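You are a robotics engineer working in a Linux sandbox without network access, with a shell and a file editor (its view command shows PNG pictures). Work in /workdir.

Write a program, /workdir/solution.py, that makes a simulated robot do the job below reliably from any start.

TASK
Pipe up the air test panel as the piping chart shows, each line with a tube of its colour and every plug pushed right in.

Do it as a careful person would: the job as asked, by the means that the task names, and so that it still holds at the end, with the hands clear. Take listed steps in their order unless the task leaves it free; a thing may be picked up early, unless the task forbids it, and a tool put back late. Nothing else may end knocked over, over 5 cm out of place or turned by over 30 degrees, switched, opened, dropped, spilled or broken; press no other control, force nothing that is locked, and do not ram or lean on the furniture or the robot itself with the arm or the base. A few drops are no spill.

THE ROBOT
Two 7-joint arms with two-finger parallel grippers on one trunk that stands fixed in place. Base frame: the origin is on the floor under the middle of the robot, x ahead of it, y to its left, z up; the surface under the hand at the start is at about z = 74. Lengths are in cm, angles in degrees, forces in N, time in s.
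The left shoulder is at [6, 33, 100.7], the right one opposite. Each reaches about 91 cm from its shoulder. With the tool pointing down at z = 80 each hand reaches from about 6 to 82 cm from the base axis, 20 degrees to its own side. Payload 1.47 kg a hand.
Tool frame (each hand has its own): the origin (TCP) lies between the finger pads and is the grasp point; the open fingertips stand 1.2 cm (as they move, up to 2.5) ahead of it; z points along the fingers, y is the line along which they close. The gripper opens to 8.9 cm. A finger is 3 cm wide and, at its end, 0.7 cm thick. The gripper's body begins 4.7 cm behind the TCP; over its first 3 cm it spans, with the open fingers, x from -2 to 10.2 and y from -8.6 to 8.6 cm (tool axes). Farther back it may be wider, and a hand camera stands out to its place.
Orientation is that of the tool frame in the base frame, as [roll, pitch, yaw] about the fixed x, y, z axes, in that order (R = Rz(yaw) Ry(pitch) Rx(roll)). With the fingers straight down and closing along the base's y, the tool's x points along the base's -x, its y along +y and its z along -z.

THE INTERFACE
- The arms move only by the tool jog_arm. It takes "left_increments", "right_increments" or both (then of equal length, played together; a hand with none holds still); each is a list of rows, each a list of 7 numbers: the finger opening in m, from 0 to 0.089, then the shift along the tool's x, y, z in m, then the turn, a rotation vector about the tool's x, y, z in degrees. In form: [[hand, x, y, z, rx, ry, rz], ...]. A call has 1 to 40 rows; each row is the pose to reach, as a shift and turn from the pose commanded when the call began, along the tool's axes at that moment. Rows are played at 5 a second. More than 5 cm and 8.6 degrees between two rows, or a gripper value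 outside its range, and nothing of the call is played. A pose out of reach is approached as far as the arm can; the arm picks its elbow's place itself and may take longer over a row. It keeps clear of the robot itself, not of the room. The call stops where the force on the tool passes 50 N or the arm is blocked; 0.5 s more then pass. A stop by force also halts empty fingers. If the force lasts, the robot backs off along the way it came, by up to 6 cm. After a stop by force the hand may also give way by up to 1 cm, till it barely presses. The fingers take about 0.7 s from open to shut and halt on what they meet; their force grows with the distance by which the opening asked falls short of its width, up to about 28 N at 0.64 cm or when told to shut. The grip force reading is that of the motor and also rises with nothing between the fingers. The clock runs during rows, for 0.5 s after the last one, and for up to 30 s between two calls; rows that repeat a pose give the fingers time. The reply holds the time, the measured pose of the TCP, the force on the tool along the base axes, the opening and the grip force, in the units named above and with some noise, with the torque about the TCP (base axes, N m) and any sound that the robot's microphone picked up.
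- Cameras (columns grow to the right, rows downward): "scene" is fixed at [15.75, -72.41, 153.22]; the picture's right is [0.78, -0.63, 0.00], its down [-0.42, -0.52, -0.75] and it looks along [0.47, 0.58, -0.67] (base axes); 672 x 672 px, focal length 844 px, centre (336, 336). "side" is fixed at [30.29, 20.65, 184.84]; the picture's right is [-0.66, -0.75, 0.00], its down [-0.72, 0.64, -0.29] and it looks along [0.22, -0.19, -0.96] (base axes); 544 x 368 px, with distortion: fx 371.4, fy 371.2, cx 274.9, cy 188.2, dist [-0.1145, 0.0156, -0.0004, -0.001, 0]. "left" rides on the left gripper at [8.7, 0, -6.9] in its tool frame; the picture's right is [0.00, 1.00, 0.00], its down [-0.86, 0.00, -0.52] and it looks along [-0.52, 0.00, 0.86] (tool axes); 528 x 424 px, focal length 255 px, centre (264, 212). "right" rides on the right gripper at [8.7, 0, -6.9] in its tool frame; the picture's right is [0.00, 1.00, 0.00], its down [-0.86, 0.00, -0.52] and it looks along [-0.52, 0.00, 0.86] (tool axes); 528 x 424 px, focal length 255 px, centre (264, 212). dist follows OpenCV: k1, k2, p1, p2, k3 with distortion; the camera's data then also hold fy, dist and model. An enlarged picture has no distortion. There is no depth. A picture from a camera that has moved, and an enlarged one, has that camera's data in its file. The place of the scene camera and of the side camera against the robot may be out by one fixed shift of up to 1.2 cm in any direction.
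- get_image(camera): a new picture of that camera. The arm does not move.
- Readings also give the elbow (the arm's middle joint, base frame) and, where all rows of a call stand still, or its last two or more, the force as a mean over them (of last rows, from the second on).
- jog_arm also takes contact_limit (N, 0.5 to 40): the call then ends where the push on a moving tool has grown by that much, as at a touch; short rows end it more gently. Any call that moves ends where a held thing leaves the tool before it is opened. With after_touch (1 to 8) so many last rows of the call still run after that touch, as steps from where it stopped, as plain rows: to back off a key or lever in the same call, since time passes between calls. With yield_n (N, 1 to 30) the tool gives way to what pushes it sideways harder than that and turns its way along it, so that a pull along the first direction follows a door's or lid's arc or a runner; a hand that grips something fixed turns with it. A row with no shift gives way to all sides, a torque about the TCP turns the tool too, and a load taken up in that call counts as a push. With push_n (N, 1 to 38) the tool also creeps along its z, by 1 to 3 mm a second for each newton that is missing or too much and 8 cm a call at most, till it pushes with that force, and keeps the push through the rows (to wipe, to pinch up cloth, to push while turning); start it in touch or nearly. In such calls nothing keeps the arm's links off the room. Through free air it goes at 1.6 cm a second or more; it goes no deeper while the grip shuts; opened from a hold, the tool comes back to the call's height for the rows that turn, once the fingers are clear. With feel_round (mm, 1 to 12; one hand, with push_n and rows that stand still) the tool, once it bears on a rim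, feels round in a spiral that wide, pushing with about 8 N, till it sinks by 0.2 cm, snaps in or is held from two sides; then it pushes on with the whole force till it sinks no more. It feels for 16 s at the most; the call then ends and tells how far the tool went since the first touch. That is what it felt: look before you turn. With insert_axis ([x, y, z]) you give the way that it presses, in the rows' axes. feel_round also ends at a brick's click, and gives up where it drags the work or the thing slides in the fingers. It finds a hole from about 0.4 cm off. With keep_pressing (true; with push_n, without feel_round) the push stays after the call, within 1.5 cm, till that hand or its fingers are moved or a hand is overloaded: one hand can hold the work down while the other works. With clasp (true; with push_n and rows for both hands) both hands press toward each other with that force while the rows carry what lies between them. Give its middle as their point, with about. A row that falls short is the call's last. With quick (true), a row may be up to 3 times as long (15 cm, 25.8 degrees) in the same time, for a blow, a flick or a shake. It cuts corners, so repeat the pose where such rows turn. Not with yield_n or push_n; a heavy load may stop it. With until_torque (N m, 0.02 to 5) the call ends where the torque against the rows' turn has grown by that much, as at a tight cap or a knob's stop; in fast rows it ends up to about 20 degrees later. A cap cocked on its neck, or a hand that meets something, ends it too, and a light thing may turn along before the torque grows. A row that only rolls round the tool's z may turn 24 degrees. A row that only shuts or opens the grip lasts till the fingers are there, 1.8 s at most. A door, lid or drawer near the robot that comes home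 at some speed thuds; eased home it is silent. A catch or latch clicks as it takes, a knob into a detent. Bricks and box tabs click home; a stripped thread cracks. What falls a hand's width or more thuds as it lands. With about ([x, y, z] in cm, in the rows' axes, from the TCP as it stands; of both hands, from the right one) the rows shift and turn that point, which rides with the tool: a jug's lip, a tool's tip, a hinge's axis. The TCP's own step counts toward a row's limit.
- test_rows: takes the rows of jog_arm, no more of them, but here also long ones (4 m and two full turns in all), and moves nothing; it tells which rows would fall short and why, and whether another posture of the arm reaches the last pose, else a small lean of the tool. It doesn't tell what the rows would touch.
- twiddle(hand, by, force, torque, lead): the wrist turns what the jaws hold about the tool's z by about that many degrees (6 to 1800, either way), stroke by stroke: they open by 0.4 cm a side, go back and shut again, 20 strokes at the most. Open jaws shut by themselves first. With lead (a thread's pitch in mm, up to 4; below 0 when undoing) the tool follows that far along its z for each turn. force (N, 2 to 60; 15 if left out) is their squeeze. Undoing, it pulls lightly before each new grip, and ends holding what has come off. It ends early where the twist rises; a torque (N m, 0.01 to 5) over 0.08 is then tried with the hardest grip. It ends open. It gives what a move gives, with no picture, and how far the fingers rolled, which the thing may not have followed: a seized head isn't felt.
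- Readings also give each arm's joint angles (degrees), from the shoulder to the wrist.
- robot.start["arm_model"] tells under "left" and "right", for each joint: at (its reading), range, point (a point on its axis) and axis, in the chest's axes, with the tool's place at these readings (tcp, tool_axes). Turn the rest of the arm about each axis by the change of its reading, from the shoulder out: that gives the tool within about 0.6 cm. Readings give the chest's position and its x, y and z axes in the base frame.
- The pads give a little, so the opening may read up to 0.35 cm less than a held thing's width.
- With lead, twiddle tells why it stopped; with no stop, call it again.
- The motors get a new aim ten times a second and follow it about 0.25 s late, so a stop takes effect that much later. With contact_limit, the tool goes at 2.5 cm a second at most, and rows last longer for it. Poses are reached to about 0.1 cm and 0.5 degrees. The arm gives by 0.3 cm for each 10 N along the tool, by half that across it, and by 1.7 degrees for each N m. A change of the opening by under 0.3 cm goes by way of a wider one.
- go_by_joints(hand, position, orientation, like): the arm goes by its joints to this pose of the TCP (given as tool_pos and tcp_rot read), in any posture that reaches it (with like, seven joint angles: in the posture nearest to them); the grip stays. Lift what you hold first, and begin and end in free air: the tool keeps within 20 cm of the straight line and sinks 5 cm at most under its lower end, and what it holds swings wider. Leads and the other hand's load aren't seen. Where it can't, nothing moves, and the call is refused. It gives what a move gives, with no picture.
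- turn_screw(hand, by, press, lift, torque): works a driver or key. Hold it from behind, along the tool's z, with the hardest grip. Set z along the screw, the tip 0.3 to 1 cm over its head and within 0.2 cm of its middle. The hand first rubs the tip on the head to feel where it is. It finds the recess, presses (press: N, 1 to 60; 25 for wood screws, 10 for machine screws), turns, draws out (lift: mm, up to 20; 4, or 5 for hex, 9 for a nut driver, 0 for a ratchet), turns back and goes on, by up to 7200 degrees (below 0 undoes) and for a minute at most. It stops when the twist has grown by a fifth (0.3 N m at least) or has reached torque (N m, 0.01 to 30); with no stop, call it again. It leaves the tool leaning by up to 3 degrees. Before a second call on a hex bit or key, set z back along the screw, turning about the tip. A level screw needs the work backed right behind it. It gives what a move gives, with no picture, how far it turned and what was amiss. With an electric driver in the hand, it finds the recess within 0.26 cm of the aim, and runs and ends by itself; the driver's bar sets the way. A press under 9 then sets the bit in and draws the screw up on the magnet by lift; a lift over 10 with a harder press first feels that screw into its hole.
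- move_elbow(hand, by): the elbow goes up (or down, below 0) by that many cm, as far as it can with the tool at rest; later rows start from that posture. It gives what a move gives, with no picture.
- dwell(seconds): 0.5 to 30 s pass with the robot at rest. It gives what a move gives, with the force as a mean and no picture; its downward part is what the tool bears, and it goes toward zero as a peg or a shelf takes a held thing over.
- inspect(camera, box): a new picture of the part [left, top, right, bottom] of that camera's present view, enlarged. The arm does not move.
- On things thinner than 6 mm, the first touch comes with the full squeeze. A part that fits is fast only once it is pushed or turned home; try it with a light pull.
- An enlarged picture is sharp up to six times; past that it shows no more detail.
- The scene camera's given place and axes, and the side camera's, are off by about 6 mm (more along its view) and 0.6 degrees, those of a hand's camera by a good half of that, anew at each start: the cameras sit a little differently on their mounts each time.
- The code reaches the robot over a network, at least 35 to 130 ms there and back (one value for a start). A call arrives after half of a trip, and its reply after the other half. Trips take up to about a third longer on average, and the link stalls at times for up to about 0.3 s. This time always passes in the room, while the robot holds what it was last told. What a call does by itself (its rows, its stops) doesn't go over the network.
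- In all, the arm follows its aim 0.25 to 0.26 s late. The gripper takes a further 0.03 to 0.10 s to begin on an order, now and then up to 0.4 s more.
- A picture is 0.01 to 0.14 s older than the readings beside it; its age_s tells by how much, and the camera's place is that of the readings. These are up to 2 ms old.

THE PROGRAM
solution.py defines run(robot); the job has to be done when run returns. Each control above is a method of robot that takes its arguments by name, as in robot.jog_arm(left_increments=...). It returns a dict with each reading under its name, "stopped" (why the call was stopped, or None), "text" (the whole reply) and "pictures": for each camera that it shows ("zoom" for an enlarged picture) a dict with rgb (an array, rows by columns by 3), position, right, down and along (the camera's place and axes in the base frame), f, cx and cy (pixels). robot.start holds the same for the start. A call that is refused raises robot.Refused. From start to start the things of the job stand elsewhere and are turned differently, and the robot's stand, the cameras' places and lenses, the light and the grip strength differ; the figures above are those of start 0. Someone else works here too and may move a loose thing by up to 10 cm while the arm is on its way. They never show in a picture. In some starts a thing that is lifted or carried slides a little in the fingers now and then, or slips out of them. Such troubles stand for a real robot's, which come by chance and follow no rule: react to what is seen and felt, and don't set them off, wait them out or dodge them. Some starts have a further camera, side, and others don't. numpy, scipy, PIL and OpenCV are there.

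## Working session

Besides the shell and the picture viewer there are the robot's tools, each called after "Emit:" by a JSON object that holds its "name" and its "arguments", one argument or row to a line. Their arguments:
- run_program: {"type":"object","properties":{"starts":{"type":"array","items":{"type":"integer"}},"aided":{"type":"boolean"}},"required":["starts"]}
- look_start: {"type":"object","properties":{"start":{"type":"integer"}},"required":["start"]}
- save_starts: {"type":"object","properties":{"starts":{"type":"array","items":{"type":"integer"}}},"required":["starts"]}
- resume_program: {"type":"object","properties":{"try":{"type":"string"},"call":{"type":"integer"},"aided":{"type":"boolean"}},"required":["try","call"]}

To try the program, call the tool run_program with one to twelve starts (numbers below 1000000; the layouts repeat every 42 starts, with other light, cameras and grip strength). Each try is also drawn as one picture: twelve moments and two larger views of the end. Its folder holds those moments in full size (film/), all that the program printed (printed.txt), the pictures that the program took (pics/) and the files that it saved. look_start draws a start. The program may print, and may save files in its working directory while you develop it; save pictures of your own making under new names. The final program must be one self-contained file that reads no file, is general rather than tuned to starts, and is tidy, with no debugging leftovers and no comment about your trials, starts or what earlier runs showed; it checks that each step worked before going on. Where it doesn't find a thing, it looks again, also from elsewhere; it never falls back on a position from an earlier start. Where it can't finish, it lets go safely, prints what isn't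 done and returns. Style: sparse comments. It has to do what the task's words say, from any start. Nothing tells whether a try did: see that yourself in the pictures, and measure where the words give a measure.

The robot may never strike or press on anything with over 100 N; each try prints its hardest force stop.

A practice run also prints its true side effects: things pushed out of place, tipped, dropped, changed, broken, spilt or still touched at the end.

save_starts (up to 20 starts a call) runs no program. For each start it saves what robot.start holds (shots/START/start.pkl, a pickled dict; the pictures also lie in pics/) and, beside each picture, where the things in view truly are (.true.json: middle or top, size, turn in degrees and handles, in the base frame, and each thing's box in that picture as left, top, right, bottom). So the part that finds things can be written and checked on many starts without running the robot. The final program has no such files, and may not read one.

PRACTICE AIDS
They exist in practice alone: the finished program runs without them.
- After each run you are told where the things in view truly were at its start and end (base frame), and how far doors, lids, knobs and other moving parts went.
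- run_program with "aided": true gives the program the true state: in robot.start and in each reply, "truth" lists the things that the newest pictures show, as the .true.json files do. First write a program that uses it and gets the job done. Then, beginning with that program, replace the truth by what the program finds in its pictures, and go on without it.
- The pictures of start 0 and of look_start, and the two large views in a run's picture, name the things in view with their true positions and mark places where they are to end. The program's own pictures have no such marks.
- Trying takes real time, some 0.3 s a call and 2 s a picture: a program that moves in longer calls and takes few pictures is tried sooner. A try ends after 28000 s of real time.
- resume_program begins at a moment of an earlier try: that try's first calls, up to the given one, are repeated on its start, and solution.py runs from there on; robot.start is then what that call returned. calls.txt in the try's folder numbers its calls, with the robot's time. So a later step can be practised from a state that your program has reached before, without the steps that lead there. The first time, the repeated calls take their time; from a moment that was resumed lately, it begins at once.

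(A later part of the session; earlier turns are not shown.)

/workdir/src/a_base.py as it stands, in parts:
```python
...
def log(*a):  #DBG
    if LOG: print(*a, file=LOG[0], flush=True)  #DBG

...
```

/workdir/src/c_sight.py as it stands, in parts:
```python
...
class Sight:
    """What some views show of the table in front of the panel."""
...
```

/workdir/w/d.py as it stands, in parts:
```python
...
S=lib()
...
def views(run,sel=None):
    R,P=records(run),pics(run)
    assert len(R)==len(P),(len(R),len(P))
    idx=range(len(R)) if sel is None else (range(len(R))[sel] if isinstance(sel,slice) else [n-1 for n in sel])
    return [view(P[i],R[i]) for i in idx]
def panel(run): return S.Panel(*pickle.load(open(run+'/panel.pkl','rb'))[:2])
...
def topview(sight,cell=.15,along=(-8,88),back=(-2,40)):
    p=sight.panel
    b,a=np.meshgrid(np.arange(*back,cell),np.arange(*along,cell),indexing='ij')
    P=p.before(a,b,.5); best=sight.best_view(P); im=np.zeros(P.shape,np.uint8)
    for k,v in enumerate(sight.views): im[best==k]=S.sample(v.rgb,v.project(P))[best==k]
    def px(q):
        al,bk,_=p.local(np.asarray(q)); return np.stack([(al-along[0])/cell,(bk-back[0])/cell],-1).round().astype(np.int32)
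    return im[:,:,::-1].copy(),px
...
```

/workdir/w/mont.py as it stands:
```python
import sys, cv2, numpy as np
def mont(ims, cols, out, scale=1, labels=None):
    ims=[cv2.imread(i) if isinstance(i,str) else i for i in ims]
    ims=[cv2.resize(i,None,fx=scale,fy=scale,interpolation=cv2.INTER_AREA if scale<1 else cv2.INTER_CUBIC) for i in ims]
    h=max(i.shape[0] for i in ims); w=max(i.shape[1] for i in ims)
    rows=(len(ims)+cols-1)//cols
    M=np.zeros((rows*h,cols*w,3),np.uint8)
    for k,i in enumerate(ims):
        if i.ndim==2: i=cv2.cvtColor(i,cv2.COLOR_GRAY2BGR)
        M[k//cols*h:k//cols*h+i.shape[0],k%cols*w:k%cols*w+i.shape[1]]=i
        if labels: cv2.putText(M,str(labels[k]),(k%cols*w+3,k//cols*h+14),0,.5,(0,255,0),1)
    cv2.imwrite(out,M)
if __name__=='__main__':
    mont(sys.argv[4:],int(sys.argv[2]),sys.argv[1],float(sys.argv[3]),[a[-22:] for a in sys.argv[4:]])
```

```bash
cd /workdir && cat src/d_grip.py src/e_job.py; cat w/edge.py
```

```text
# ---------------------------------------------------------------- where to take hold

# Corners of the fingers, their linkage and the camera, in the tool frame.
HULL = np.concatenate([mesh(x, y, [z]).reshape(-1, 3) for x, y, z in (
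    ((-1.5, 1.5), (-2.3, 2.3), FINGER_REACH), ((-1.5, 1.5), (-3.6, 3.6), -1.5),
    ((-2, 2), (-6.6, 0, 6.6), -4.2), ((-4, 4), (-7, 7), -7), ((6, 8, 10.2), (-3, 3), -4.7))])


def clears_panel(panel, pos, rot):
    _, back, height = panel.local(pos + HULL @ rot.T)
    skyline = np.select([back < -14, back < -3.2, back < -0.7, back < 0.3], [40, 11.8, 7.4, 6.0], -1)
    return bool((height > skyline).all())


class Grip:
    """A way to take hold of a plug by its sleeve, its stem or its tube."""

    def __init__(self, part, point, yaw, tilt, rooms, table):
        self.part, self.point, self.yaw, self.tilt = part, point, yaw, tilt
        self.width = 2 * RADII[part]
        self.rot = attitude(yaw, tilt)
        left, right = np.clip(rooms - FINGER_THICK - 0.15, 0.2, 0.75)
        self.opening = self.width + left + right
        self.squeeze = np.maximum(FINGER_THICK + 0.3 - rooms, 0).sum()
        ends = point + heading_axes(yaw) @ vec(0, (left - right) / 2, 0)
        ends[2] = table + 0.1 + FINGER_HALF_WIDTH * np.sin(np.radians(tilt))
        self.pos = ends - FINGER_REACH * self.rot[:, 2]
        self.cost = 8 * self.squeeze + 0.3 * (1.5 - left - right)
        self.hand, self.direct = None, False

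    def __repr__(self):  #DBG
        return f'<{self.part} {"DIRECT" if self.direct else "shift"} {self.hand.side} {self.point} y{self.yaw:.0f} t{self.tilt} open{self.opening:.1f} sq{self.squeeze:.2f} c{self.cost:.1f}>'  #DBG


def rooms_beside(sight, point, yaw, radius):
    """How much bare table there is for a finger on the left and on the right."""
    gaps = np.arange(0.35, 1.9, 0.1)
    spots = mesh([1, -1], gaps + radius, np.arange(-1.6, 1.7, 0.2))
    axes = heading_axes(yaw)
    points = point + spots[..., 2:] * axes[:, 0] + spots[..., :1] * spots[..., 1:2] * axes[:, 1]
    points[..., 2] = sight.panel.table + 0.5
    taken = (sight.share("any", points) > 0.5).sum(-1) >= 2
    return np.where(taken.any(1), gaps[taken.argmax(1)] - 0.05, 2.0)


def best_grip(sight, hands, plug, port, failed):
    """The cheapest grip: a direct one can plug it in, any other only shifts it to a better place."""
    panel = sight.panel
    places = [("sleeve", plug.point(ahead), plug.yaw, cost) for ahead, cost in ((-0.9, 0), (-1.4, 0.6))]
    places.append(("stem", plug.point(2.5), plug.yaw, 0.5))
    for k in range(3, len(plug.tube) - 2):
        chord = plug.tube[k - 2] - plug.tube[k + 2]
        unsure = 1 - sight.share(plug.colour, plug.tube[k - 2:k + 3]).mean()
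        places.append(("tube", plug.tube[k - 2:k + 3].mean(0), bearing(chord), 0.12 * k + 4 * unsure))
    best = None
    for part, point, heading, cost in places:
        if not panel.on_table(point):
            continue
        cost += 3 * sum(norm(point - spot) < 1.5 for spot in failed)
        for yaw in (heading, wrap(heading + 180)):
            if abs(yaw) > MOST_YAW:
                continue
            rooms = rooms_beside(sight, point, yaw, RADII[part])
            for hand, tilt in product(hands, (0.0,) if part == "tube" else (TILT, 22.0, 30.0)):
                grip = Grip(part, point, yaw, tilt, rooms, panel.table)
                stretch = hand.stretch(grip.pos, grip.rot)
                if stretch > 1 or not clears_panel(panel, grip.pos, grip.rot):
                    continue
                at_port = hand.stretch(panel.port(port) + vec(-2, 0, 2), attitude(panel.yaw, tilt))
                grip.hand = hand
                grip.direct = part == "sleeve" and yaw == heading and at_port < 1
                grip.cost += (cost + (0 if grip.direct else 2.5) + abs(yaw) / 200 + tilt / 50
                              + max(stretch, at_port) + 2 * ramp(-hand.sign * point[1], 0, 25))
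                if best is None or grip.cost < best.cost:
                    best = grip
    return best


def clear_place(sight, plug, port, grip):
    """Where to lay a plug that cannot be plugged in from where it lies: a tool pose."""
    panel = sight.panel
    turn = np.clip(wrap(panel.yaw - plug.yaw), -100 - grip.yaw, 100 - grip.yaw)
    rot = heading_axes(turn) @ grip.rot
    carried = heading_axes(turn) @ (grip.pos - plug.middle) * vec(1, 1, 0)
    along, back = mesh(np.arange(-6, 87, 1.0), np.arange(7, 25, 1.0)).reshape(-1, 2).T
    spots = panel.before(along, back, 0.5)
    patch = mesh(np.arange(-5, 4.1, 0.4), np.arange(-3.2, 3.3, 0.4), [0]).reshape(-1, 3)
    weights = np.exp(-((patch[:, 0] + 0.7) / 3.5) ** 4 - (patch[:, 1] / 2.6) ** 4)
    costs = 25 * sight.share("any", spots[:, None] + patch @ heading_axes(plug.yaw + turn).T, 1.0) @ weights
    costs = costs / weights.sum() + norm(spots - plug.middle) / 12 + norm(spots - panel.port(port)) / 25
    costs += 5 * (norm(spots - plug.middle) < 3)
    if plug.mate:
        costs += 5 * ramp(norm(spots - plug.mate.middle), 22, 32)
    for k in np.argsort(costs):
        pos = vec(*spots[k, :2], grip.pos[2] + 0.1) + carried
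        if grip.hand.stretch(pos, rot) < 0.97 and clears_panel(panel, pos + 1.5 * panel.inward, rot):
            return pos, rot
    return grip.pos, grip.rot


# ---------------------------------------------------------------- the job

class Setback(Exception):
    """A step did not work; it can be tried again after a new look."""


class Piping:
    CARRY_HEIGHT = 7.0

    def __init__(self, robot):
        self.hands = [Hand(robot, "left"), Hand(robot, "right")]
        self.panel = None
        self.filled = set()
        self.failed = []

    def work(self):
        self.panel = locate_panel(self.hands)
        pickle.dump((self.panel.origin, self.panel.yaw), open('panel.pkl', 'wb'))  #DBG
        fruitless = 0
        for _ in range(45):
            sight = self.survey(fruitless)
            if len(self.filled) == len(PORTS):
                return
            choice = self.choose(sight)
            if choice is None:
                fruitless += 1
                if fruitless > 5:
                    raise Stuck("no plug that is still needed can be found or reached")
                continue
            try:
                self.handle(sight, *choice)
                fruitless = 0
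            except Setback as setback:
                log('SETBACK', setback)  #DBG
                self.let_go(choice[2].hand)
        raise Stuck("too many attempts")

    # ------------------------------------------------------------ looking and choosing

    def survey(self, variant=0):
        """Looks over the table from above with both hands, from elsewhere for each variant."""
        outward, back = ((0, 0), (-6, 4), (12, 0), (5, -5), (-6, -4), (12, 5))[variant % 6]
        for hand in sorted(self.hands, key=lambda h: h.sign * h.pos[1]):
            along = 39.5 - hand.sign * (22.5 + outward)
            pose = hand.camera_pose(self.panel.before(along, 16 + back, 46), attitude(self.panel.yaw, 16 + back))
            if norm(hand.pos - pose[0]) > 1:
                hand.travel(*pose)
        sight = Sight([hand.picture(CLEAR_BOX) for hand in self.hands], self.panel)
        log('SURVEY', [v.n for v in sight.views], sorted(self.filled))  #DBG
        return sight

    def seated(self, colour, port):
        return Plug(colour, self.panel.port(port) - SLEEVE_FRONT * self.panel.inward, self.panel.yaw, port=port)

    def moves(self, sight, colour):
        """The (plug, port) pairs of one colour that agree with the chart and with what is plugged in."""
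        lines = [ports for c, *ports in CHART if c == colour and not self.filled.issuperset(ports)]
        begun = {a: b for ports in lines for a, b in (ports, ports[::-1]) if a in self.filled}
        fresh = [ports for ports in lines if self.filled.isdisjoint(ports)]
        if not lines:
            return []
        loose = sight.plugs(colour)[:2 * len(lines) - len(begun)]
        sight.pair_up(loose + [self.seated(colour, port) for port in begun], len(lines))
        moves = []
        for plug in loose:
            if plug.mate and plug.mate.port:
                moves.append((plug, begun[plug.mate.port]))
            elif not begun:
                mine, others = ([self.panel.local(p.middle)[0] for p in loose if (p in (plug, plug.mate)) == own]
                                for own in (True, False))
                ports = fresh[0 if np.mean(mine) < np.mean(others or [40]) else -1]
                if abs(plug.winding) > 60:
                    moves.append((plug, ports[0 if plug.winding > 0 else 1]))
                elif plug.mate:
                    moves.append((plug, ports[0 if plug.middle[1] > plug.mate.middle[1] else 1]))
                else:
                    moves += [(plug, port) for port in ports]
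        return moves

    def choose(self, sight):
        options = [(plug, port, best_grip(sight, self.hands, plug, port, self.failed))
                   for colour in COLOURS for plug, port in self.moves(sight, colour)]
        trouble = {plug: grip.cost + 8 * ramp(plug.likeness, 0.75, 0.4) for plug, _, grip in options if grip}

        def cost(option):
            plug, port, _ = option
            if plug.mate and plug.mate.port:
                return trouble[plug] - 1
            drag = norm((plug.mate or plug).middle - self.panel.port(port))
            return trouble[plug] + 0.5 * trouble.get(plug.mate, 8) + drag / 15

        options = [option for option in options if option[2]]
        for o in sorted(options, key=cost): log('   option', round(cost(o), 1), *o)  #DBG
        return min(options, key=cost, default=None)

    def look_closely(self, sight, plug, grip):
        """Two views from just above the plug: where it lies now, and what lies beside it."""
        hand, rot = grip.hand, attitude(grip.yaw)
        above = vec(*plug.middle[:2], self.panel.table + 22)
        aside = min((7 * rot[:, 1], -7 * rot[:, 1]), key=lambda a: norm(above + a - hand.shoulder) + 2 * a[0])
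        views = []
        for place in (above + aside, above):
            if abs(grip.yaw) > 50 and not views:
                hand.travel(*hand.camera_pose(place + 3 * UP, rot))
            hand.move(*hand.camera_pose(place, rot), opening=3.0, step=4.5, hold=1)
            views.insert(0, hand.picture(CLEAR_BOX))
        close = Sight(views, self.panel)
        found = [p for p in close.plugs(plug.colour) if norm(p.middle - plug.middle) < 1.5]
        log('CLOSE', [v.n for v in views], found)  #DBG
        if not found:
            self.failed.append(grip.point)
            raise Setback("the plug is not where it was seen")
        fitted = fit_plug(views, min(found, key=lambda p: norm(p.middle - plug.middle)))
        close.views = views[:1] + sight.views
        fitted.mate, fitted.tube = plug.mate, close.trace(fitted, [])[0]
        log('   fitted', fitted, truth_near(views[0], fitted.middle))  #DBG
        return close, fitted

    # ------------------------------------------------------------ handling

    def handle(self, sight, plug, port, grip):
        hand = grip.hand
        log('HANDLE', hand.reply['clock'], plug, port, grip)  #DBG
        self.make_way(hand, [plug.middle, grip.point, self.panel.port(port)])
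        sight, plug = self.look_closely(sight, plug, grip)
        planned, grip = grip, best_grip(sight, [hand], plug, port, self.failed)
        log('   grip', grip)  #DBG
        if grip is None:
            self.failed.append(planned.point)
            raise Setback("the plug cannot be gripped")
        self.failed.append(grip.point)
        self.take(grip)
        if grip.direct:
            self.plug_in(hand, plug, port, grip)
            self.filled.add(port)
            self.failed.pop()
        else:
            self.shift(sight, plug, port, grip)

    def make_way(self, hand, points):
        other = self.hands[hand.sign > 0]
        if min(hand.sign * (point[1] - other.pos[1]) for point in points) < 36:
            other.travel(vec(30, 36 * other.sign, 108), attitude())

    def take(self, grip):
        hand = grip.hand
        hand.follow([(grip.pos + 7 * UP, grip.rot), (grip.pos + 2 * UP, grip.rot)], opening=grip.opening)
        miss = (grip.pos - hand.pos) * vec(1, 1, 0)
        if norm(miss) > 0.6:
            raise Setback("the hand did not reach the plug")
        hand.move(grip.pos + miss / 2, grip.rot, step=0.3, contact_limit=6)
        log('   down', hand.pos - grip.pos, hand.force)  #DBG
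        if hand.stopped:
            hand.move(hand.pos + 0.05 * UP)
        if hand.pos[2] - grip.pos[2] > (0.25 if grip.part == "tube" else 0.7):
            raise Setback("a finger landed on something")
        hand.move(opening=0.25 if grip.part == "tube" else 0.0, hold=1, free=False)
        log('   gap', hand.gap)  #DBG
        self.check_hold(grip)

    def check_hold(self, grip):
        if not -0.3 < grip.hand.gap - grip.width < 0.2:
            raise Setback("the fingers do not hold the " + grip.part)

    def let_go(self, hand):
        """Sets down whatever the fingers hold, and lifts the hand clear."""
        along, back, height = self.panel.local(hand.pos)
        if hand.opening < 0.5 < hand.gap and height > 4.5:
            hand.move(self.panel.before(along, max(back, 11), height), step=1.5)
            hand.move(self.panel.before(along, max(back, 11), 3.4), step=0.5, contact_limit=5)
        self.release(hand)

    def release(self, hand):
        hand.move(opening=max(hand.opening, hand.gap + 0.8) if hand.opening < 0.5 else hand.opening, hold=1)
        hand.rebase()
        hand.move(vec(*hand.pos[:2], max(hand.pos[2], self.panel.table + 17)))

    def shift(self, sight, plug, port, grip):
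        """Draws the plug out from among its neighbours and lays it on bare table."""
        hand = grip.hand
        pos, rot = clear_place(sight, plug, port, grip)
        log('   shift to', pos)  #DBG
        to_plug = unit((plug.middle - grip.point) * vec(1, 1, 0)) * (grip.part == "tube")
        drawn = grip.pos - to_plug * (4 if self.panel.local(grip.point)[1] < 27 else 1)
        ahead = 1.5 * rot @ grip.rot.T @ to_plug
        hand.follow([(drawn + UP, grip.rot), (drawn + 5 * UP, grip.rot), (pos + ahead + 5 * UP, rot)], step=2)
        hand.picture()  #DBG
        hand.move(pos + ahead + 1.5 * UP, rot, step=2)
        hand.move(pos, rot, step=0.4, contact_limit=5)
        self.release(hand)

    def plug_in(self, hand, plug, port, grip):
        panel, mouth = self.panel, self.panel.port(port)
        tip = (plug.point(TIP) - hand.pos) @ hand.rot * vec(1, 0, 1)
        rot = attitude(panel.yaw, grip.tilt - np.clip(plug.pitch, -8, 8) * (abs(plug.pitch) > 3))
        held(hand, 'gripped', tip)  #DBG
        ready = mouth - rot @ tip - 1.2 * panel.inward
        lift = (self.CARRY_HEIGHT - PORT_HEIGHT) * UP
        drawn = hand.aim_pos - 1.5 * direction(plug.yaw) * (abs(plug.yaw) < 80)
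        raised = vec(*drawn[:2], (ready + lift)[2])
        raised -= panel.inward * max(0, 7 - panel.local(raised)[1])
        hand.follow([(drawn + UP, grip.rot), (raised, grip.rot), (ready + lift - panel.inward, rot), (ready, rot)],
                    step=2.0)
        self.check_hold(grip)
        if hand.stopped:
            raise Setback("the plug could not be carried to its port")
        held(hand, 'ready', tip)  #DBG

        def offset():
            return (hand.pos + hand.rot @ tip - mouth) @ panel.axes

        def nudge(goal, gain=0.8):
            hand.move(hand.aim_pos + panel.axes @ ((goal - offset()) * vec(1, gain, gain)), step=0.3, hold=2, free=False)
            log('   nudge', offset(), hand.force, hand.gap, hand.heard)  #DBG
            self.check_hold(grip)
            return -hand.force @ panel.inward

        for aside in ((0, 0), (0, 0.25), (0, -0.25), (0, 0.5), (0, -0.5), (0.2, 0), (-0.2, 0)):
            slack = nudge(vec(-0.35, *aside), 1.0)
            if norm(offset()[1:] - aside) > 0.1:
                slack = nudge(vec(-0.25, *aside), 0.6)
            push = nudge(vec(0.25, *aside), 0.4) - slack
            for _ in range(5):
                if push > 6 or offset()[0] > 0.65:
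                    break
                push = nudge(vec(offset()[0] + 0.25, *aside), 0.5) - slack
            if offset()[0] > 0.55:
                break
        else:
            raise Setback("the plug did not find its port")
        snapped = False
        for _ in range(14):
            push = nudge(vec(offset()[0] + 0.25, *aside))
            snapped |= "snap" in hand.heard
            if push > (15 if snapped else 24):
                break
        depth = offset()[0]
        held(hand, 'pushed', tip)  #DBG
        for _ in range(8):
            push = nudge(vec(offset()[0] - np.clip((push + 5) / 25, 0.1, 0.5), *aside))
            if push < -3.5:
                break
        log('   PLUGGED', port, 'snap', snapped, 'depth', round(depth, 2), 'aside', aside, 'pull', round(push, 1), offset())  #DBG
        if push > -3.5 or depth - offset()[0] > 0.4:
            raise Setback("the plug did not hold")
        nudge(vec(offset()[0] - push / 18, *aside))
        self.release(hand)


def truth_near(view, point):  #DBG
    near = [t for t in view.truth or [] if t['name'].endswith('plug') and norm(vec(*t['centre']) - point) < 2.5]  #DBG
    return [(t['name'], t['centre'], t['yaw'], t.get('tilt')) for t in sorted(near, key=lambda t: norm(vec(*t['centre']) - point))[:1]]  #DBG
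def held(hand, tag, tip):  #DBG
    v = hand.picture([176, 175, 352, 316])  #DBG
    log('   HELD', tag, v.n, 'tip', hand.pos + hand.rot @ tip, truth_near(v, hand.pos + hand.rot @ vec(0.8, 0, 2.6)))  #DBG
def run(robot):
    LOG.extend([open('log.txt', 'w'), open('views.pkl', 'wb')])  #DBG
    job = Piping(robot)
    try:
        job.work()
    except (Stuck, robot.Refused) as reason:
        print("Stopped:", reason)
    print("Not done:", sorted(set(PORTS) - job.filled))
from d import *
from S import *
def outline(view, poses):
    """For each pose, points on the plug's visible edges and the directions across them."""
    axis = direction(poses[:, 3], poses[:, 4])
    across = unit(np.cross(axis, poses[:, :3] - view.place))
    frames = np.stack([axis, across, np.cross(axis, across)], 1)
    camera_ahead = ((view.place - poses[:, :3]) * axis).sum(-1)
    parts = []
    for first, last, radius in ((SLEEVE_REAR + 0.2, SLEEVE_FRONT - 0.2, SLEEVE_R), (SLEEVE_FRONT + 0.35, TIP - 0.2, STEM_R)):
        for ahead, side in product(np.arange(first, last + 0.01, 0.2), (-1, 1)):
            parts.append((ahead, side * radius, 0.03*radius, 0, 1, 0))
    for ahead, radius, faces, angles in ((REAR, COL, -1, (-55, -40, 40, 55)), (SLEEVE_REAR, COL, 0, range(-45, 46, 15)),
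                                 (SLEEVE_FRONT, SLEEVE_R-.07, 1, (-60, -50, -40, 40, 50, 60)), (SLEEVE_FRONT, STEM_R, 0, (-40, -20, 0, 20, 40)), (TIP, STEM_R-.07, 1, (-40, -20, 0, 20, 40))):
        parts += [(ahead, radius * np.sin(a), radius * np.cos(a), 1, 0, faces) for a in np.radians(angles)]
    parts = np.array(parts)
    local = np.repeat(parts[None, :, :3], len(poses), 0)
    local[..., 2] *= np.where((camera_ahead[:, None] - parts[:, 0]) * parts[:, 5] > 0, -1, 1)
    return poses[:, None, :3] + local @ frames, parts[:, 3:5] @ frames[:, :2]
COL=.62
G0=.25
def edge_image(view, point, width):
    sigma = 0.7 * width * view.f / view.depth(point)
    return cv2.GaussianBlur(np.log(view.rgb.astype(np.float32) + OFF), (0, 0), sigma)
OFF=40
def edge_fit(view, image, poses, width):
    points, normals = outline(view, poses)
    step = norm(sample(image, view.project(points + width * normals)) - sample(image, view.project(points - width * normals)))
    return (step / (step + G0)).mean(1)
def climb(score, pose, moves):
    moves = mesh(*[(0, -1, 1)] * len(moves)).reshape(-1, len(moves)) @ np.array(moves)
    for scale in (1, 0.4, 0.16):
        for _ in range(8):
            k = score(pose + scale * moves).argmax()
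            pose = pose + scale * moves[k]
            if k == 0:
                break
    return pose
def stereo(V, q):
    ray=(q.middle-V[0].place); ray/=ray[2]
    pose=np.r_[q.middle,q.yaw,0]
    M=np.array([[.08,0,0,0,0],[0,.08,0,0,0],[*(.2*ray),0,0],[0,0,0,2,0],[0,0,0,0,5]])
    for w in (.09,.045):
        I=[edge_image(v,q.middle,w) for v in V]
        sc=lambda P: sum(edge_fit(v,i,P,w) for v,i in zip(V,I))
        if w>.05:
            G=pose+mesh(np.arange(-1,9),np.arange(-6,4)).reshape(-1,2)@M[[2,4]]; pose=G[sc(G).argmax()]
        pose=climb(sc,pose,M*w/.09)
    return Plug(q.colour,pose[:3],*pose[3:])
if __name__=='__main__':
    E=[]
    for r,ns,q,T in close_cases('runs/012_*'):
        if not T: continue
        p=panel(r); V=views(r,ns); sg=Sight(V,p)
        g=fit_plug(V[:1],Plug(q.colour,V[0].on_level(V[0].project(q.middle),74.7),q.yaw))
        if g.likeness<.65: continue
        e=stereo(V,g)
        E.append([COLOURS.index(q.colour)]+[x for f in (q,e) for x in (*((f.middle-T.middle)@T.axes),f.yaw-T.yaw,abs(f.pitch)-abs(T.pitch) if abs(T.pitch)>2 else f.pitch)])
    E=np.array(E)
    for k in range(3): x=E[E[:,0]==k,1:]; print(len(x),'\n',np.median(x,0),'\n',x.std(0),'\n',abs(x).max(0))
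    for r,n,c,t in held_cases('runs/012_*','ready'):
        if not t: continue
        v=views(r,[n])[0]; pos,rot=v.tool
        m=pos+rot@[.88,0,2.05]; ray=unit(m+[1,0,0]-v.place)
        M=np.array([[.08,0,0,0,0],[0,.04,0,0,0],[*(.2*ray),0,0],[0,0,0,1,0],[0,0,0,0,5]]); pose=np.r_[m,bearing(rot[:,0]),0]
        for w in (.06,.025):
            I=edge_image(v,m,w); sc=lambda P: edge_fit(v,I,P,w)
            if w>.05:
                G=pose+mesh(np.arange(-12,13),np.arange(-5,6),np.arange(-6,7)).reshape(-1,3)@M[[0,2,4]]; pose=G[sc(G).argmax()]
            pose=climb(sc,pose,M*w/.06)
        e=Plug(c,pose[:3],*pose[3:]); T=Plug(c,np.array(t[1]),t[2]+90,t[3]-90)
        print(r[-3:],n,c,'pitch',T.pitch,round(e.pitch),'tip err',e.point(TIP)-T.point(TIP),sc(pose[None]))
```

```bash
cd /workdir && cat w/d.py w/sb.py; cat mk py; ls runs shots | head -100; ls w
```

```text
# dev helpers: load recorded views of a run as solution Views
import sys, glob, json, pickle, os, importlib.util
import numpy as np, cv2
sys.path.insert(0,'/workdir/w')
from mont import mont
def lib():
    import types
    m=types.ModuleType('S')
    for f in sorted(glob.glob('/workdir/src/*.py')):
        exec(compile(open(f).read(),f,'exec'),m.__dict__)
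    sys.modules['S']=m
    return m
S=lib()
def records(run):
    out=[]
    with open(run+'/views.pkl','rb') as f:
        while True:
            try: out.append(pickle.load(f))
            except EOFError: break
    return out
def pics(run):
    fs=[f for f in glob.glob(run+'/pics/*.png') if not os.path.basename(f).startswith('000_')]
    return sorted(fs,key=lambda f:int(os.path.basename(f).split('_')[0]))
def view(f,rec):
    c=json.load(open(f[:-4]+'.json')); c['rgb']=cv2.imread(f)[:,:,::-1].copy()
    v=S.View(c,rec['mount']); v.gap=rec['gap']; v.rec=rec; v.truth=rec['truth']; v.file=f; v.n=rec['n']
    v.tool=(rec['pos'],rec['rot'])
    return v
def views(run,sel=None):
    R,P=records(run),pics(run)
    assert len(R)==len(P),(len(R),len(P))
    idx=range(len(R)) if sel is None else (range(len(R))[sel] if isinstance(sel,slice) else [n-1 for n in sel])
    return [view(P[i],R[i]) for i in idx]
def panel(run): return S.Panel(*pickle.load(open(run+'/panel.pkl','rb'))[:2])
BGR=dict(black=(255,0,255),white=(0,200,0),blue=(255,255,0),red=(0,128,255),yellow=(0,0,0))
def topview(sight,cell=.15,along=(-8,88),back=(-2,40)):
    p=sight.panel
    b,a=np.meshgrid(np.arange(*back,cell),np.arange(*along,cell),indexing='ij')
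    P=p.before(a,b,.5); best=sight.best_view(P); im=np.zeros(P.shape,np.uint8)
    for k,v in enumerate(sight.views): im[best==k]=S.sample(v.rgb,v.project(P))[best==k]
    def px(q):
        al,bk,_=p.local(np.asarray(q)); return np.stack([(al-along[0])/cell,(bk-back[0])/cell],-1).round().astype(np.int32)
    return im[:,:,::-1].copy(),px
def true_plugs(truth):
    out=[]
    for t in truth or []:
        if t['name'].endswith('plug'):
            out.append(S.Plug(t['name'].split()[0],np.array(t['centre']),(t['yaw']+180)%180-90,t.get('tilt',90)-90))
    return out
import re,ast
def close_cases(pattern):
    out=[]
    for r in sorted(glob.glob(pattern)):
        for line in open(r+'/log.txt'):
            if line.startswith('CLOSE'): ns=ast.literal_eval(re.search(r'\[[\d, ]+\]',line)[0])
            if line.startswith('   fitted'):
                f=re.search(r'<(\w+) \[([^\]]*)\] y(\S+) p(\S+)',line); t=ast.literal_eval(line[line.index('> ')+2:])
                q=S.Plug(f[1],np.array(f[2].split(),float),float(f[3]),float(f[4])); T=None
                if t and t[0][0].startswith(f[1]): T=S.Plug(f[1],np.array(t[0][1]),q.yaw+(t[0][2]+90-q.yaw+90)%180-90,(t[0][3] or 0)-90)
                out.append((r,ns,q,T))
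    return out
def held_cases(pattern,tag):
    out=[]
    for r in sorted(glob.glob(pattern)):
        for line in open(r+'/log.txt'):
            if line.startswith('HANDLE'): c=line.split()[2][1:]
            if 'HELD '+tag in line:
                t=ast.literal_eval(line[line.index('] ')+2:]); out.append((r,int(line.split()[2]),c,t[0] if t and t[0][0].startswith(c) else None))
    return out
PAL=np.array([[255,0,255],[255,255,255],[255,100,0],[0,0,255],[0,255,255],[0,90,0]],np.float32)
# show close views of setbacks: sb.py RUNGLOB pattern [max]
from d import *
import re
ims=[];lab=[]
for r in sorted(glob.glob(sys.argv[1])):
    close=None;grip=None
    for line in open(r+'/log.txt'):
        if line.startswith('HANDLE'): h=line; grip=None; close=None
        if line.startswith('CLOSE'): close=int(re.search(r'\[(\d+)',line)[1])
        if line.startswith('   grip'): grip=line
        if re.search(sys.argv[2],line) and close:
            v=views(r,[close])[0]; im=v.rgb[:,:,::-1].copy()
            P=np.array(re.search(r'\[([^\]]*)\]',h)[1].split(),float); cv2.circle(im,v.project(P).astype(int),5,(0,255,0),2)
            m=grip and re.search(r'\[([^\]]*)\] y(\S+) t\S+ open(\S+)',grip)
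            if m:
                G=np.array(m[1].split(),float); A=S.heading_axes(float(m[2])); o=float(m[3])/2
                for s in (1,-1): cv2.polylines(im,[v.project(G+np.array([[-1.5,s*o,0],[1.5,s*o,0],[1.5,s*(o+.7),0],[-1.5,s*(o+.7),0]])@A.T).astype(np.int32)],True,(0,255,0),1)
            ims.append(im); lab.append(r.split('start')[1]+' '+h.split()[1]+' '+h.split()[2]+' n'+str(close)); close=None
k=int(sys.argv[3]) if len(sys.argv)>3 else 20
print(len(ims)); mont(ims[:k],5,'/tmp/a.png',.55,lab)
#!/bin/bash
cd /workdir; cat src/*.py > solution.py; python3 -m py_compile solution.py
#!/bin/bash
cd /workdir; PYTHONPATH=/workdir/w:$PYTHONPATH exec python3 "$@"
runs:
004_start0
005_start0
006_start0
007_start0
008_start0
009_start0
010_start0
011_start14
011_start17
011_start2
011_start21
011_start33
011_start34
011_start38
011_start41
011_start5
011_start6
011_start7
011_start8
012_start0
012_start17
012_start21
012_start7
013_start33
014_start33

shots:
0
1
10
11
12
13
14
15
16
17
18
19
2
20
21
22
23
24
25
26
27
28
29
3
30
31
32
33
34
35
36
37
38
39
4
40
41
42
43
5
6
7
8
9
a.png
b.png
ba.py
c.png
d.py
e.py
edge.py
kin.py
lib0.py
mont.py
sb.py
t.py
u.py
```

View /workdir/start0/pics/000_scene.png

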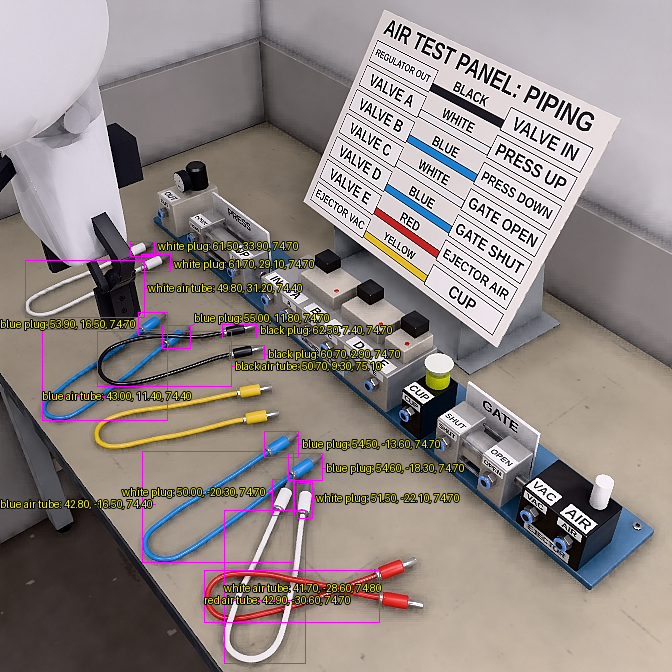

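View /workdir/start0/pics/000_side.png

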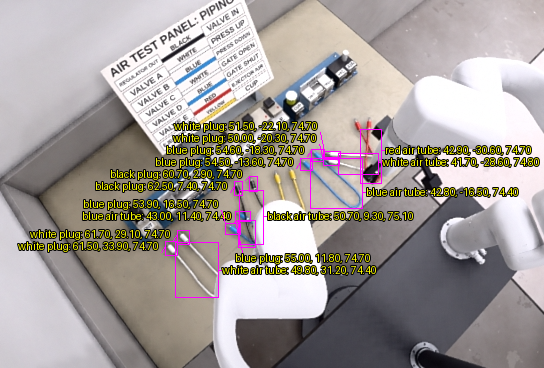

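```bash
cd /workdir && cat w/mont.py; grep -h SURVEY runs/011_start14/log.txt | head -3; ./py - <<'EOF'
from d import *
ims=[];lab=[]
for r in sorted(glob.glob('runs/011_*')):
    p=panel(r); V=views(r,slice(-2,None)); sg=S.Sight(V,p)
    im,px=topview(sg,.16); ims.append(im); lab.append(r[9:])
mont(ims,3,'/tmp/a.png',1,lab)
EOF
```

```text
import sys, cv2, numpy as np
def mont(ims, cols, out, scale=1, labels=None):
    ims=[cv2.imread(i) if isinstance(i,str) else i for i in ims]
    ims=[cv2.resize(i,None,fx=scale,fy=scale,interpolation=cv2.INTER_AREA if scale<1 else cv2.INTER_CUBIC) for i in ims]
    h=max(i.shape[0] for i in ims); w=max(i.shape[1] for i in ims)
    rows=(len(ims)+cols-1)//cols
    M=np.zeros((rows*h,cols*w,3),np.uint8)
    for k,i in enumerate(ims):
        if i.ndim==2: i=cv2.cvtColor(i,cv2.COLOR_GRAY2BGR)
        M[k//cols*h:k//cols*h+i.shape[0],k%cols*w:k%cols*w+i.shape[1]]=i
        if labels: cv2.putText(M,str(labels[k]),(k%cols*w+3,k//cols*h+14),0,.5,(0,255,0),1)
    cv2.imwrite(out,M)
if __name__=='__main__':
    mont(sys.argv[4:],int(sys.argv[2]),sys.argv[1],float(sys.argv[3]),[a[-22:] for a in sys.argv[4:]])
```

View /tmp/a.png

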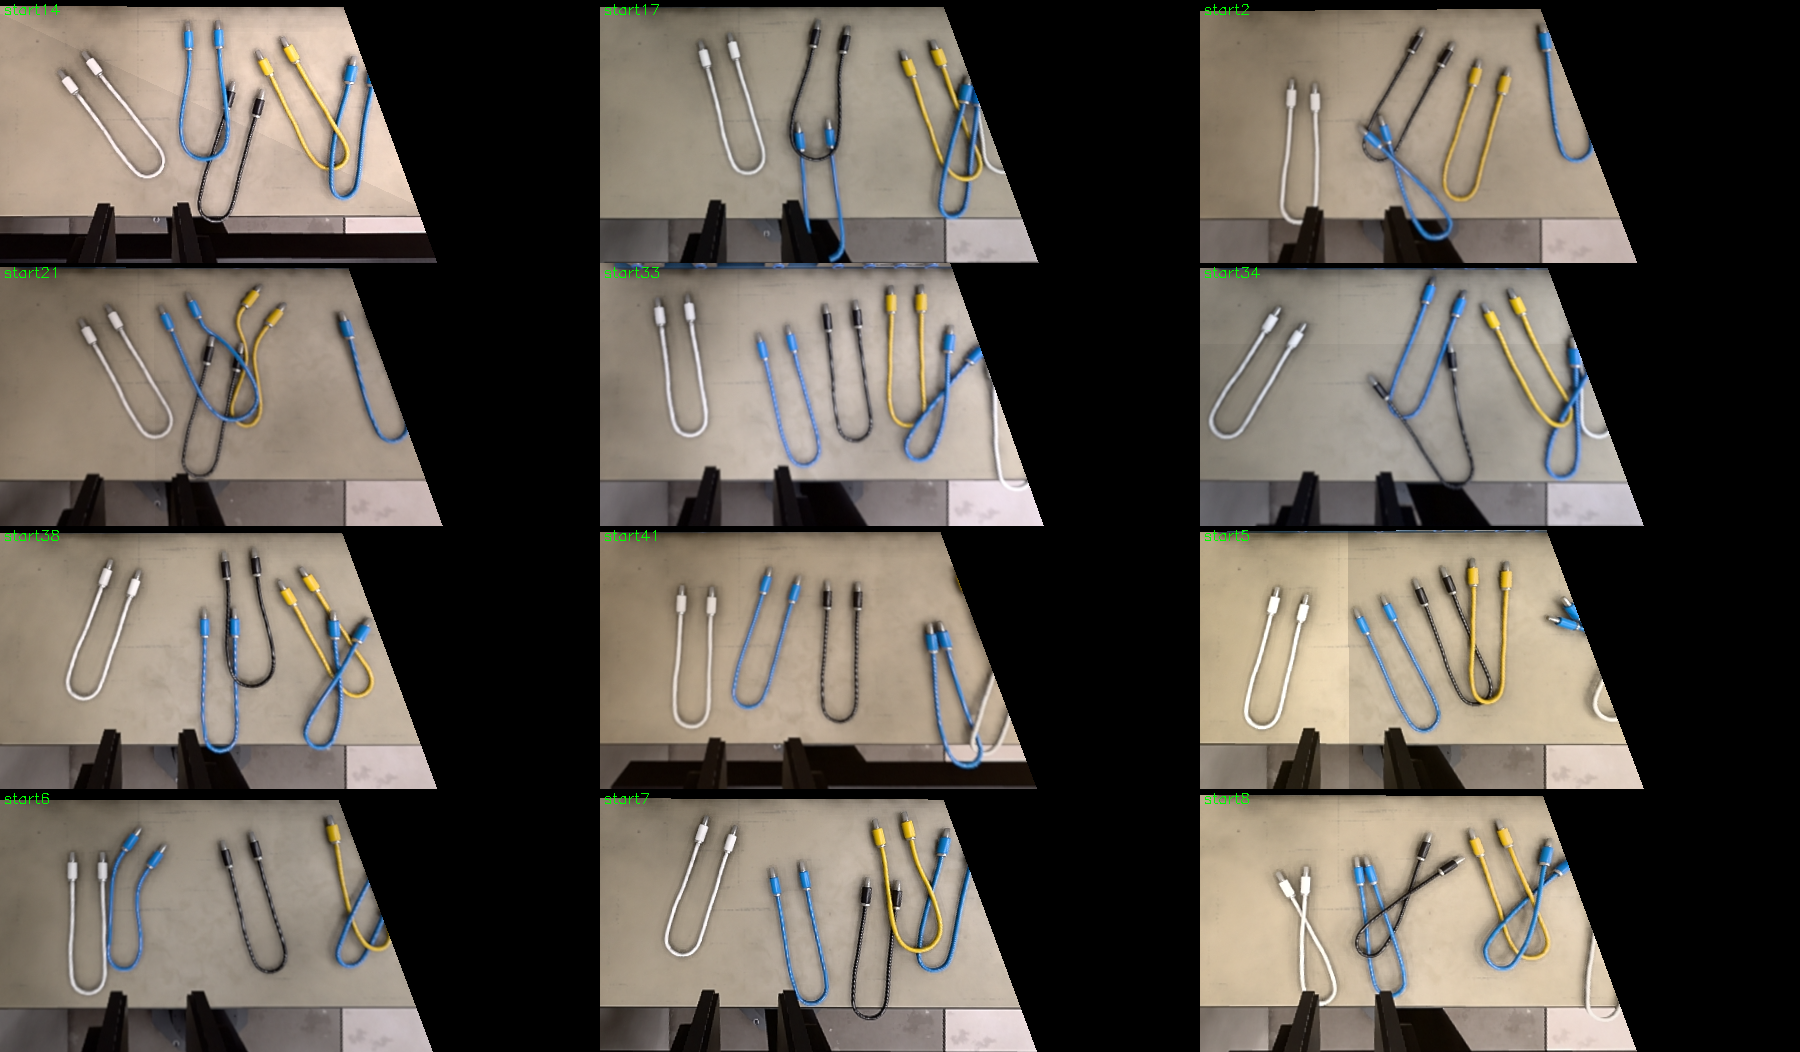

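```bash
cd /workdir && ./py - <<'EOF'
from d import *
import re,ast
ims=[];lab=[]
for r in ['runs/012_start0','runs/012_start7']:
    p=panel(r); k=0
    for line in open(r+'/log.txt'):
        if line.startswith('SURVEY'):
            ns=ast.literal_eval(re.search(r'\[[\d, ]+\]',line)[0]); k+=1
            if k<=9:
                V=views(r,ns); sg=S.Sight(V,p)
                im,px=topview(sg,.16); ims.append(im); lab.append(r[9:]+' '+str(k))
mont(ims,3,'/tmp/a.png',1,lab)
EOF
sed -n 20,75p runs/012_start0/log.txt | cut -c1-220
```

```text
    . 40.0 r [ 43.62 -27.49 110.99] [-179.9, -15.9, 0.2] F [0.7 0.  0.2] gap 8.88 el -35.17 [ 11 -32  -1 127  -3  68  11] 
SURVEY [13, 14] []
   links black [0.7]
   links white [0.8, 3388.0, 3476.1, 4099.2, 3717.3, 8.2]
   links blue [993.8, 662.0, 1.1, 0.8, 773.4, 802.0]
   links red [2.6]
   links yellow [0.8]
   option 2.3 <black [60.67  3.07 74.69] y-21.1 p0.0 L0.86> VALVE IN <sleeve DIRECT left [59.83  3.4  74.69] y-21 t15.0 open2.9 sq0.00 c1.2>
   option 2.6 <blue [ 54.52 -13.65  74.69] y2.2 p0.0 L1.00> VALVE D <sleeve DIRECT right [ 53.62 -13.68  74.69] y2 t15.0 open2.9 sq0.00 c1.1>
   option 2.8 <white [61.55 34.01 74.69] y2.1 p0.0 L0.94> PRESS UP <sleeve DIRECT left [60.65 33.98 74.69] y2 t15.0 open2.9 sq0.00 c1.1>
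   option 3.0 <red [ 53.37 -35.55  74.69] y-19.4 p0.0 L1.00> EJECTOR AIR <sleeve DIRECT right [ 52.52 -35.25  74.69] y-19 t15.0 open2.8 sq0.00 c1.2>
   option 3.0 <blue [ 54.61 -18.33  74.69] y2.4 p0.0 L1.00> GATE SHUT <sleeve DIRECT right [ 53.71 -18.37  74.69] y2 t15.0 open2.5 sq0.00 c1.2>
   option 3.0 <yellow [57.13 -3.89 74.69] y-25.8 p0.0 L1.00> CUP <sleeve DIRECT right [56.32 -3.5  74.69] y-26 t15.0 open2.9 sq0.00 c1.2>
   option 3.5 <red [ 51.17 -38.74  74.69] y-51.0 p0.0 L0.99> VALVE E <sleeve DIRECT right [ 50.61 -38.04  74.69] y-51 t15.0 open2.9 sq0.00 c1.3>
   option 3.9 <white [61.69 29.21 74.69] y2.1 p0.0 L0.95> VALVE A <sleeve DIRECT left [60.79 29.18 74.69] y2 t15.0 open2.9 sq0.00 c1.2>
   option 4.0 <black [62.48  7.49 74.69] y-21.9 p0.0 L0.82> REGULATOR OUT <sleeve DIRECT left [61.65  7.82 74.69] y-22 t22.0 open2.9 sq0.00 c1.3>
   option 4.4 <blue [53.92 16.51 74.69] y13.8 p0.0 L1.00> PRESS DOWN <sleeve DIRECT left [53.04 16.29 74.69] y14 t15.0 open2.9 sq0.00 c1.1>
   option 4.4 <yellow [55.17 -8.35 74.69] y-25.6 p0.0 L1.00> EJECTOR VAC <sleeve DIRECT right [54.36 -7.96 74.69] y-26 t15.0 open2.9 sq0.00 c1.2>
   option 5.4 <white [ 51.55 -22.19  74.69] y45.0 p0.0 L0.72> GATE OPEN <sleeve DIRECT right [ 50.91 -22.82  74.69] y45 t15.0 open2.3 sq0.00 c1.4>
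   option 6.1 <white [ 50.   -20.32  74.69] y32.5 p0.0 L0.72> VALVE C <sleeve DIRECT right [ 48.82 -21.07  74.69] y32 t15.0 open1.8 sq0.10 c3.0>
   option 6.2 <blue [55.03 11.84 74.69] y13.0 p0.0 L0.76> VALVE B <tube shift left [49.89 10.6  74.29] y13 t0.0 open1.9 sq0.00 c4.1>
HANDLE 36.0 <black [60.67  3.07 74.69] y-21.1 p0.0 L0.86> VALVE IN <sleeve DIRECT left [59.83  3.4  74.69] y-21 t15.0 open2.9 sq0.00 c1.2>
    . 44.1 r [ 29.98 -36.   107.97] [-179.9, -15.1, -0.2] F [-0.4 -0.9  0.5] gap 8.88 el -28.83 [-10 -61   0 147   3  80 -10] 
    . 46.2 l [51.95 -1.31 86.96] [179.8, -14.5, -20.9] F [0.4 0.6 0.9] gap 2.96 el 25.18 [ 33  18   5 116 -10  33  24] 
    . 47.6 l [54.56  5.03 87.11] [179.8, -14.6, -20.9] F [-0.6  0.9  0.1] gap 2.96 el 27.07 [ 26  15   4 120  -6  31  14] 
CLOSE [16, 15] [<black [60.7   2.96 74.69] y-21.0 p0.0 L0.82>]
   fitted <black [60.7   2.96 74.74] y-21.3 p-1.4 L0.95> [('black plug', [60.7, 2.9, 74.7], -112.0, 90)]
   grip <sleeve DIRECT left [59.87  3.29 74.76] y-21 t15.0 open2.9 sq0.00 c1.2>
    . 49.6 l [59.19  3.5  78.91] [179.8, -14.6, -20.8] F [ 0.4 -0.3 -0.1] gap 3.0 el 24.04 [ 26  32   3 110  -8  24  15] 
    . 51.6 l [59.09  3.54 76.81] [179.8, -14.7, -20.9] F [-0.9  1.1  2.8] gap 3.0 el 23.37 [ 27  34   2 110  -8  22  15] 
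   down [-0.17  0.01 -0.08] [-0.9  1.1  2.8]
    . 52.8 l [59.12  3.57 76.83] [179.9, -14.7, -20.9] F [-0.18  1.12  2.66] gap 1.39 el 23.37 [ 27  34   2 110  -8  22  15] 
   gap 1.39
   HELD gripped 17 tip [62.85  2.14 74.68] [('black plug', [60.7, 3.0, 74.7], -111.0, 90)]
    . 55.2 l [60.84  5.98 80.75] [179.8, -14.5, 0.1] F [ 0.1  0.1 -0.8] gap 1.39 el 23.27 [ 32  31  -4 107  -9  30  35] 
   HELD ready 18 tip [64.83  5.98 78.58] [('black plug', [62.5, 6.0, 78.6], -90.0, 90)]
    . 57.0 l [61.65  6.05 80.91] [179.8, -14.5, 0.1] F [ 0.08  0.15 -0.17] gap 1.39 el 23.25 [ 31  32  -4 105  -8  30  35] 
   nudge [-0.43  0.05 -0.04] [ 0.08  0.15 -0.17] 1.39 
    . 58.5 l [62.27  5.93 80.99] [179.8, -14.5, 0.1] F [ 0.03  0.31 -0.14] gap 1.39 el 23.13 [ 31  33  -4 104  -8  31  34] 
   nudge [ 0.19 -0.07  0.04] [ 0.03  0.31 -0.14] 1.39 
    . 59.7 l [62.5   6.   80.96] [179.8, -14.3, 0.1] F [-1.5  -0.48 -1.7 ] gap 1.39 el 22.92 [ 30  33  -4 103  -8  32  34] 
   nudge [ 0.41  0.   -0.01] [-1.5  -0.48 -1.7 ] 1.39 
    . 60.9 l [62.67  5.98 80.93] [179.8, -14.3, 0.1] F [-4.24  0.34 -0.62] gap 1.39 el 23.14 [ 30  33  -4 102  -8  32  34] 
   nudge [ 0.58 -0.02 -0.04] [-4.24  0.34 -0.62] 1.39 
    . 62.0 l [62.98  6.01 80.95] [179.8, -14.3, 0.1] F [-3.1  -0.45 -2.07] gap 1.39 el 23.29 [ 30  34  -4 102  -8  32  33] 
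   nudge [ 0.89  0.01 -0.02] [-3.1  -0.45 -2.07] 1.39 
    . 63.2 l [63.13  6.01 80.97] [179.9, -14.2, 0.1] F [-4.87  0.22 -1.27] gap 1.39 el 23.1 [ 30  34  -4 101  -8  32  33] 
   nudge [ 1.04  0.02 -0.  ] [-4.87  0.22 -1.27] 1.39 
    . 64.3 l [63.21  5.99 80.96] [179.9, -14.1, 0.1] F [-7.89  0.61  0.44] gap 1.39 el 22.95 [ 30  34  -4 101  -8  33  33] 
   nudge [ 1.11 -0.   -0.02] [-7.89  0.61  0.44] 1.39 
    . 65.5 l [63.33  5.98 80.96] [180.0, -13.9, 0.1] F [-11.51   1.52   1.74] gap 1.39 el 22.83 [ 30  34  -4 100  -8  33  33] 
   nudge [ 1.23 -0.01 -0.04] [-11.51   1.52   1.74] 1.39 
    . 66.7 l [63.66  5.99 80.95] [180.0, -13.9, 0.0] F [-10.49   1.47   0.63] gap 1.39 el 22.94 [ 30  35  -4 100  -8  33  33] EXTRA {'heard': 'snap'}
   nudge [ 1.56 -0.01 -0.05] [-10.49   1.47   0.63] 1.39 snap
    . 67.8 l [63.77  6.   80.97] [180.0, -13.8, 0.0] F [-10.54   1.38  -0.28] gap 1.39 el 23.0 [30 35 -4 99 -7 34 32] 
   nudge [ 1.66  0.   -0.03] [-10.54   1.38  -0.28] 1.39 
```

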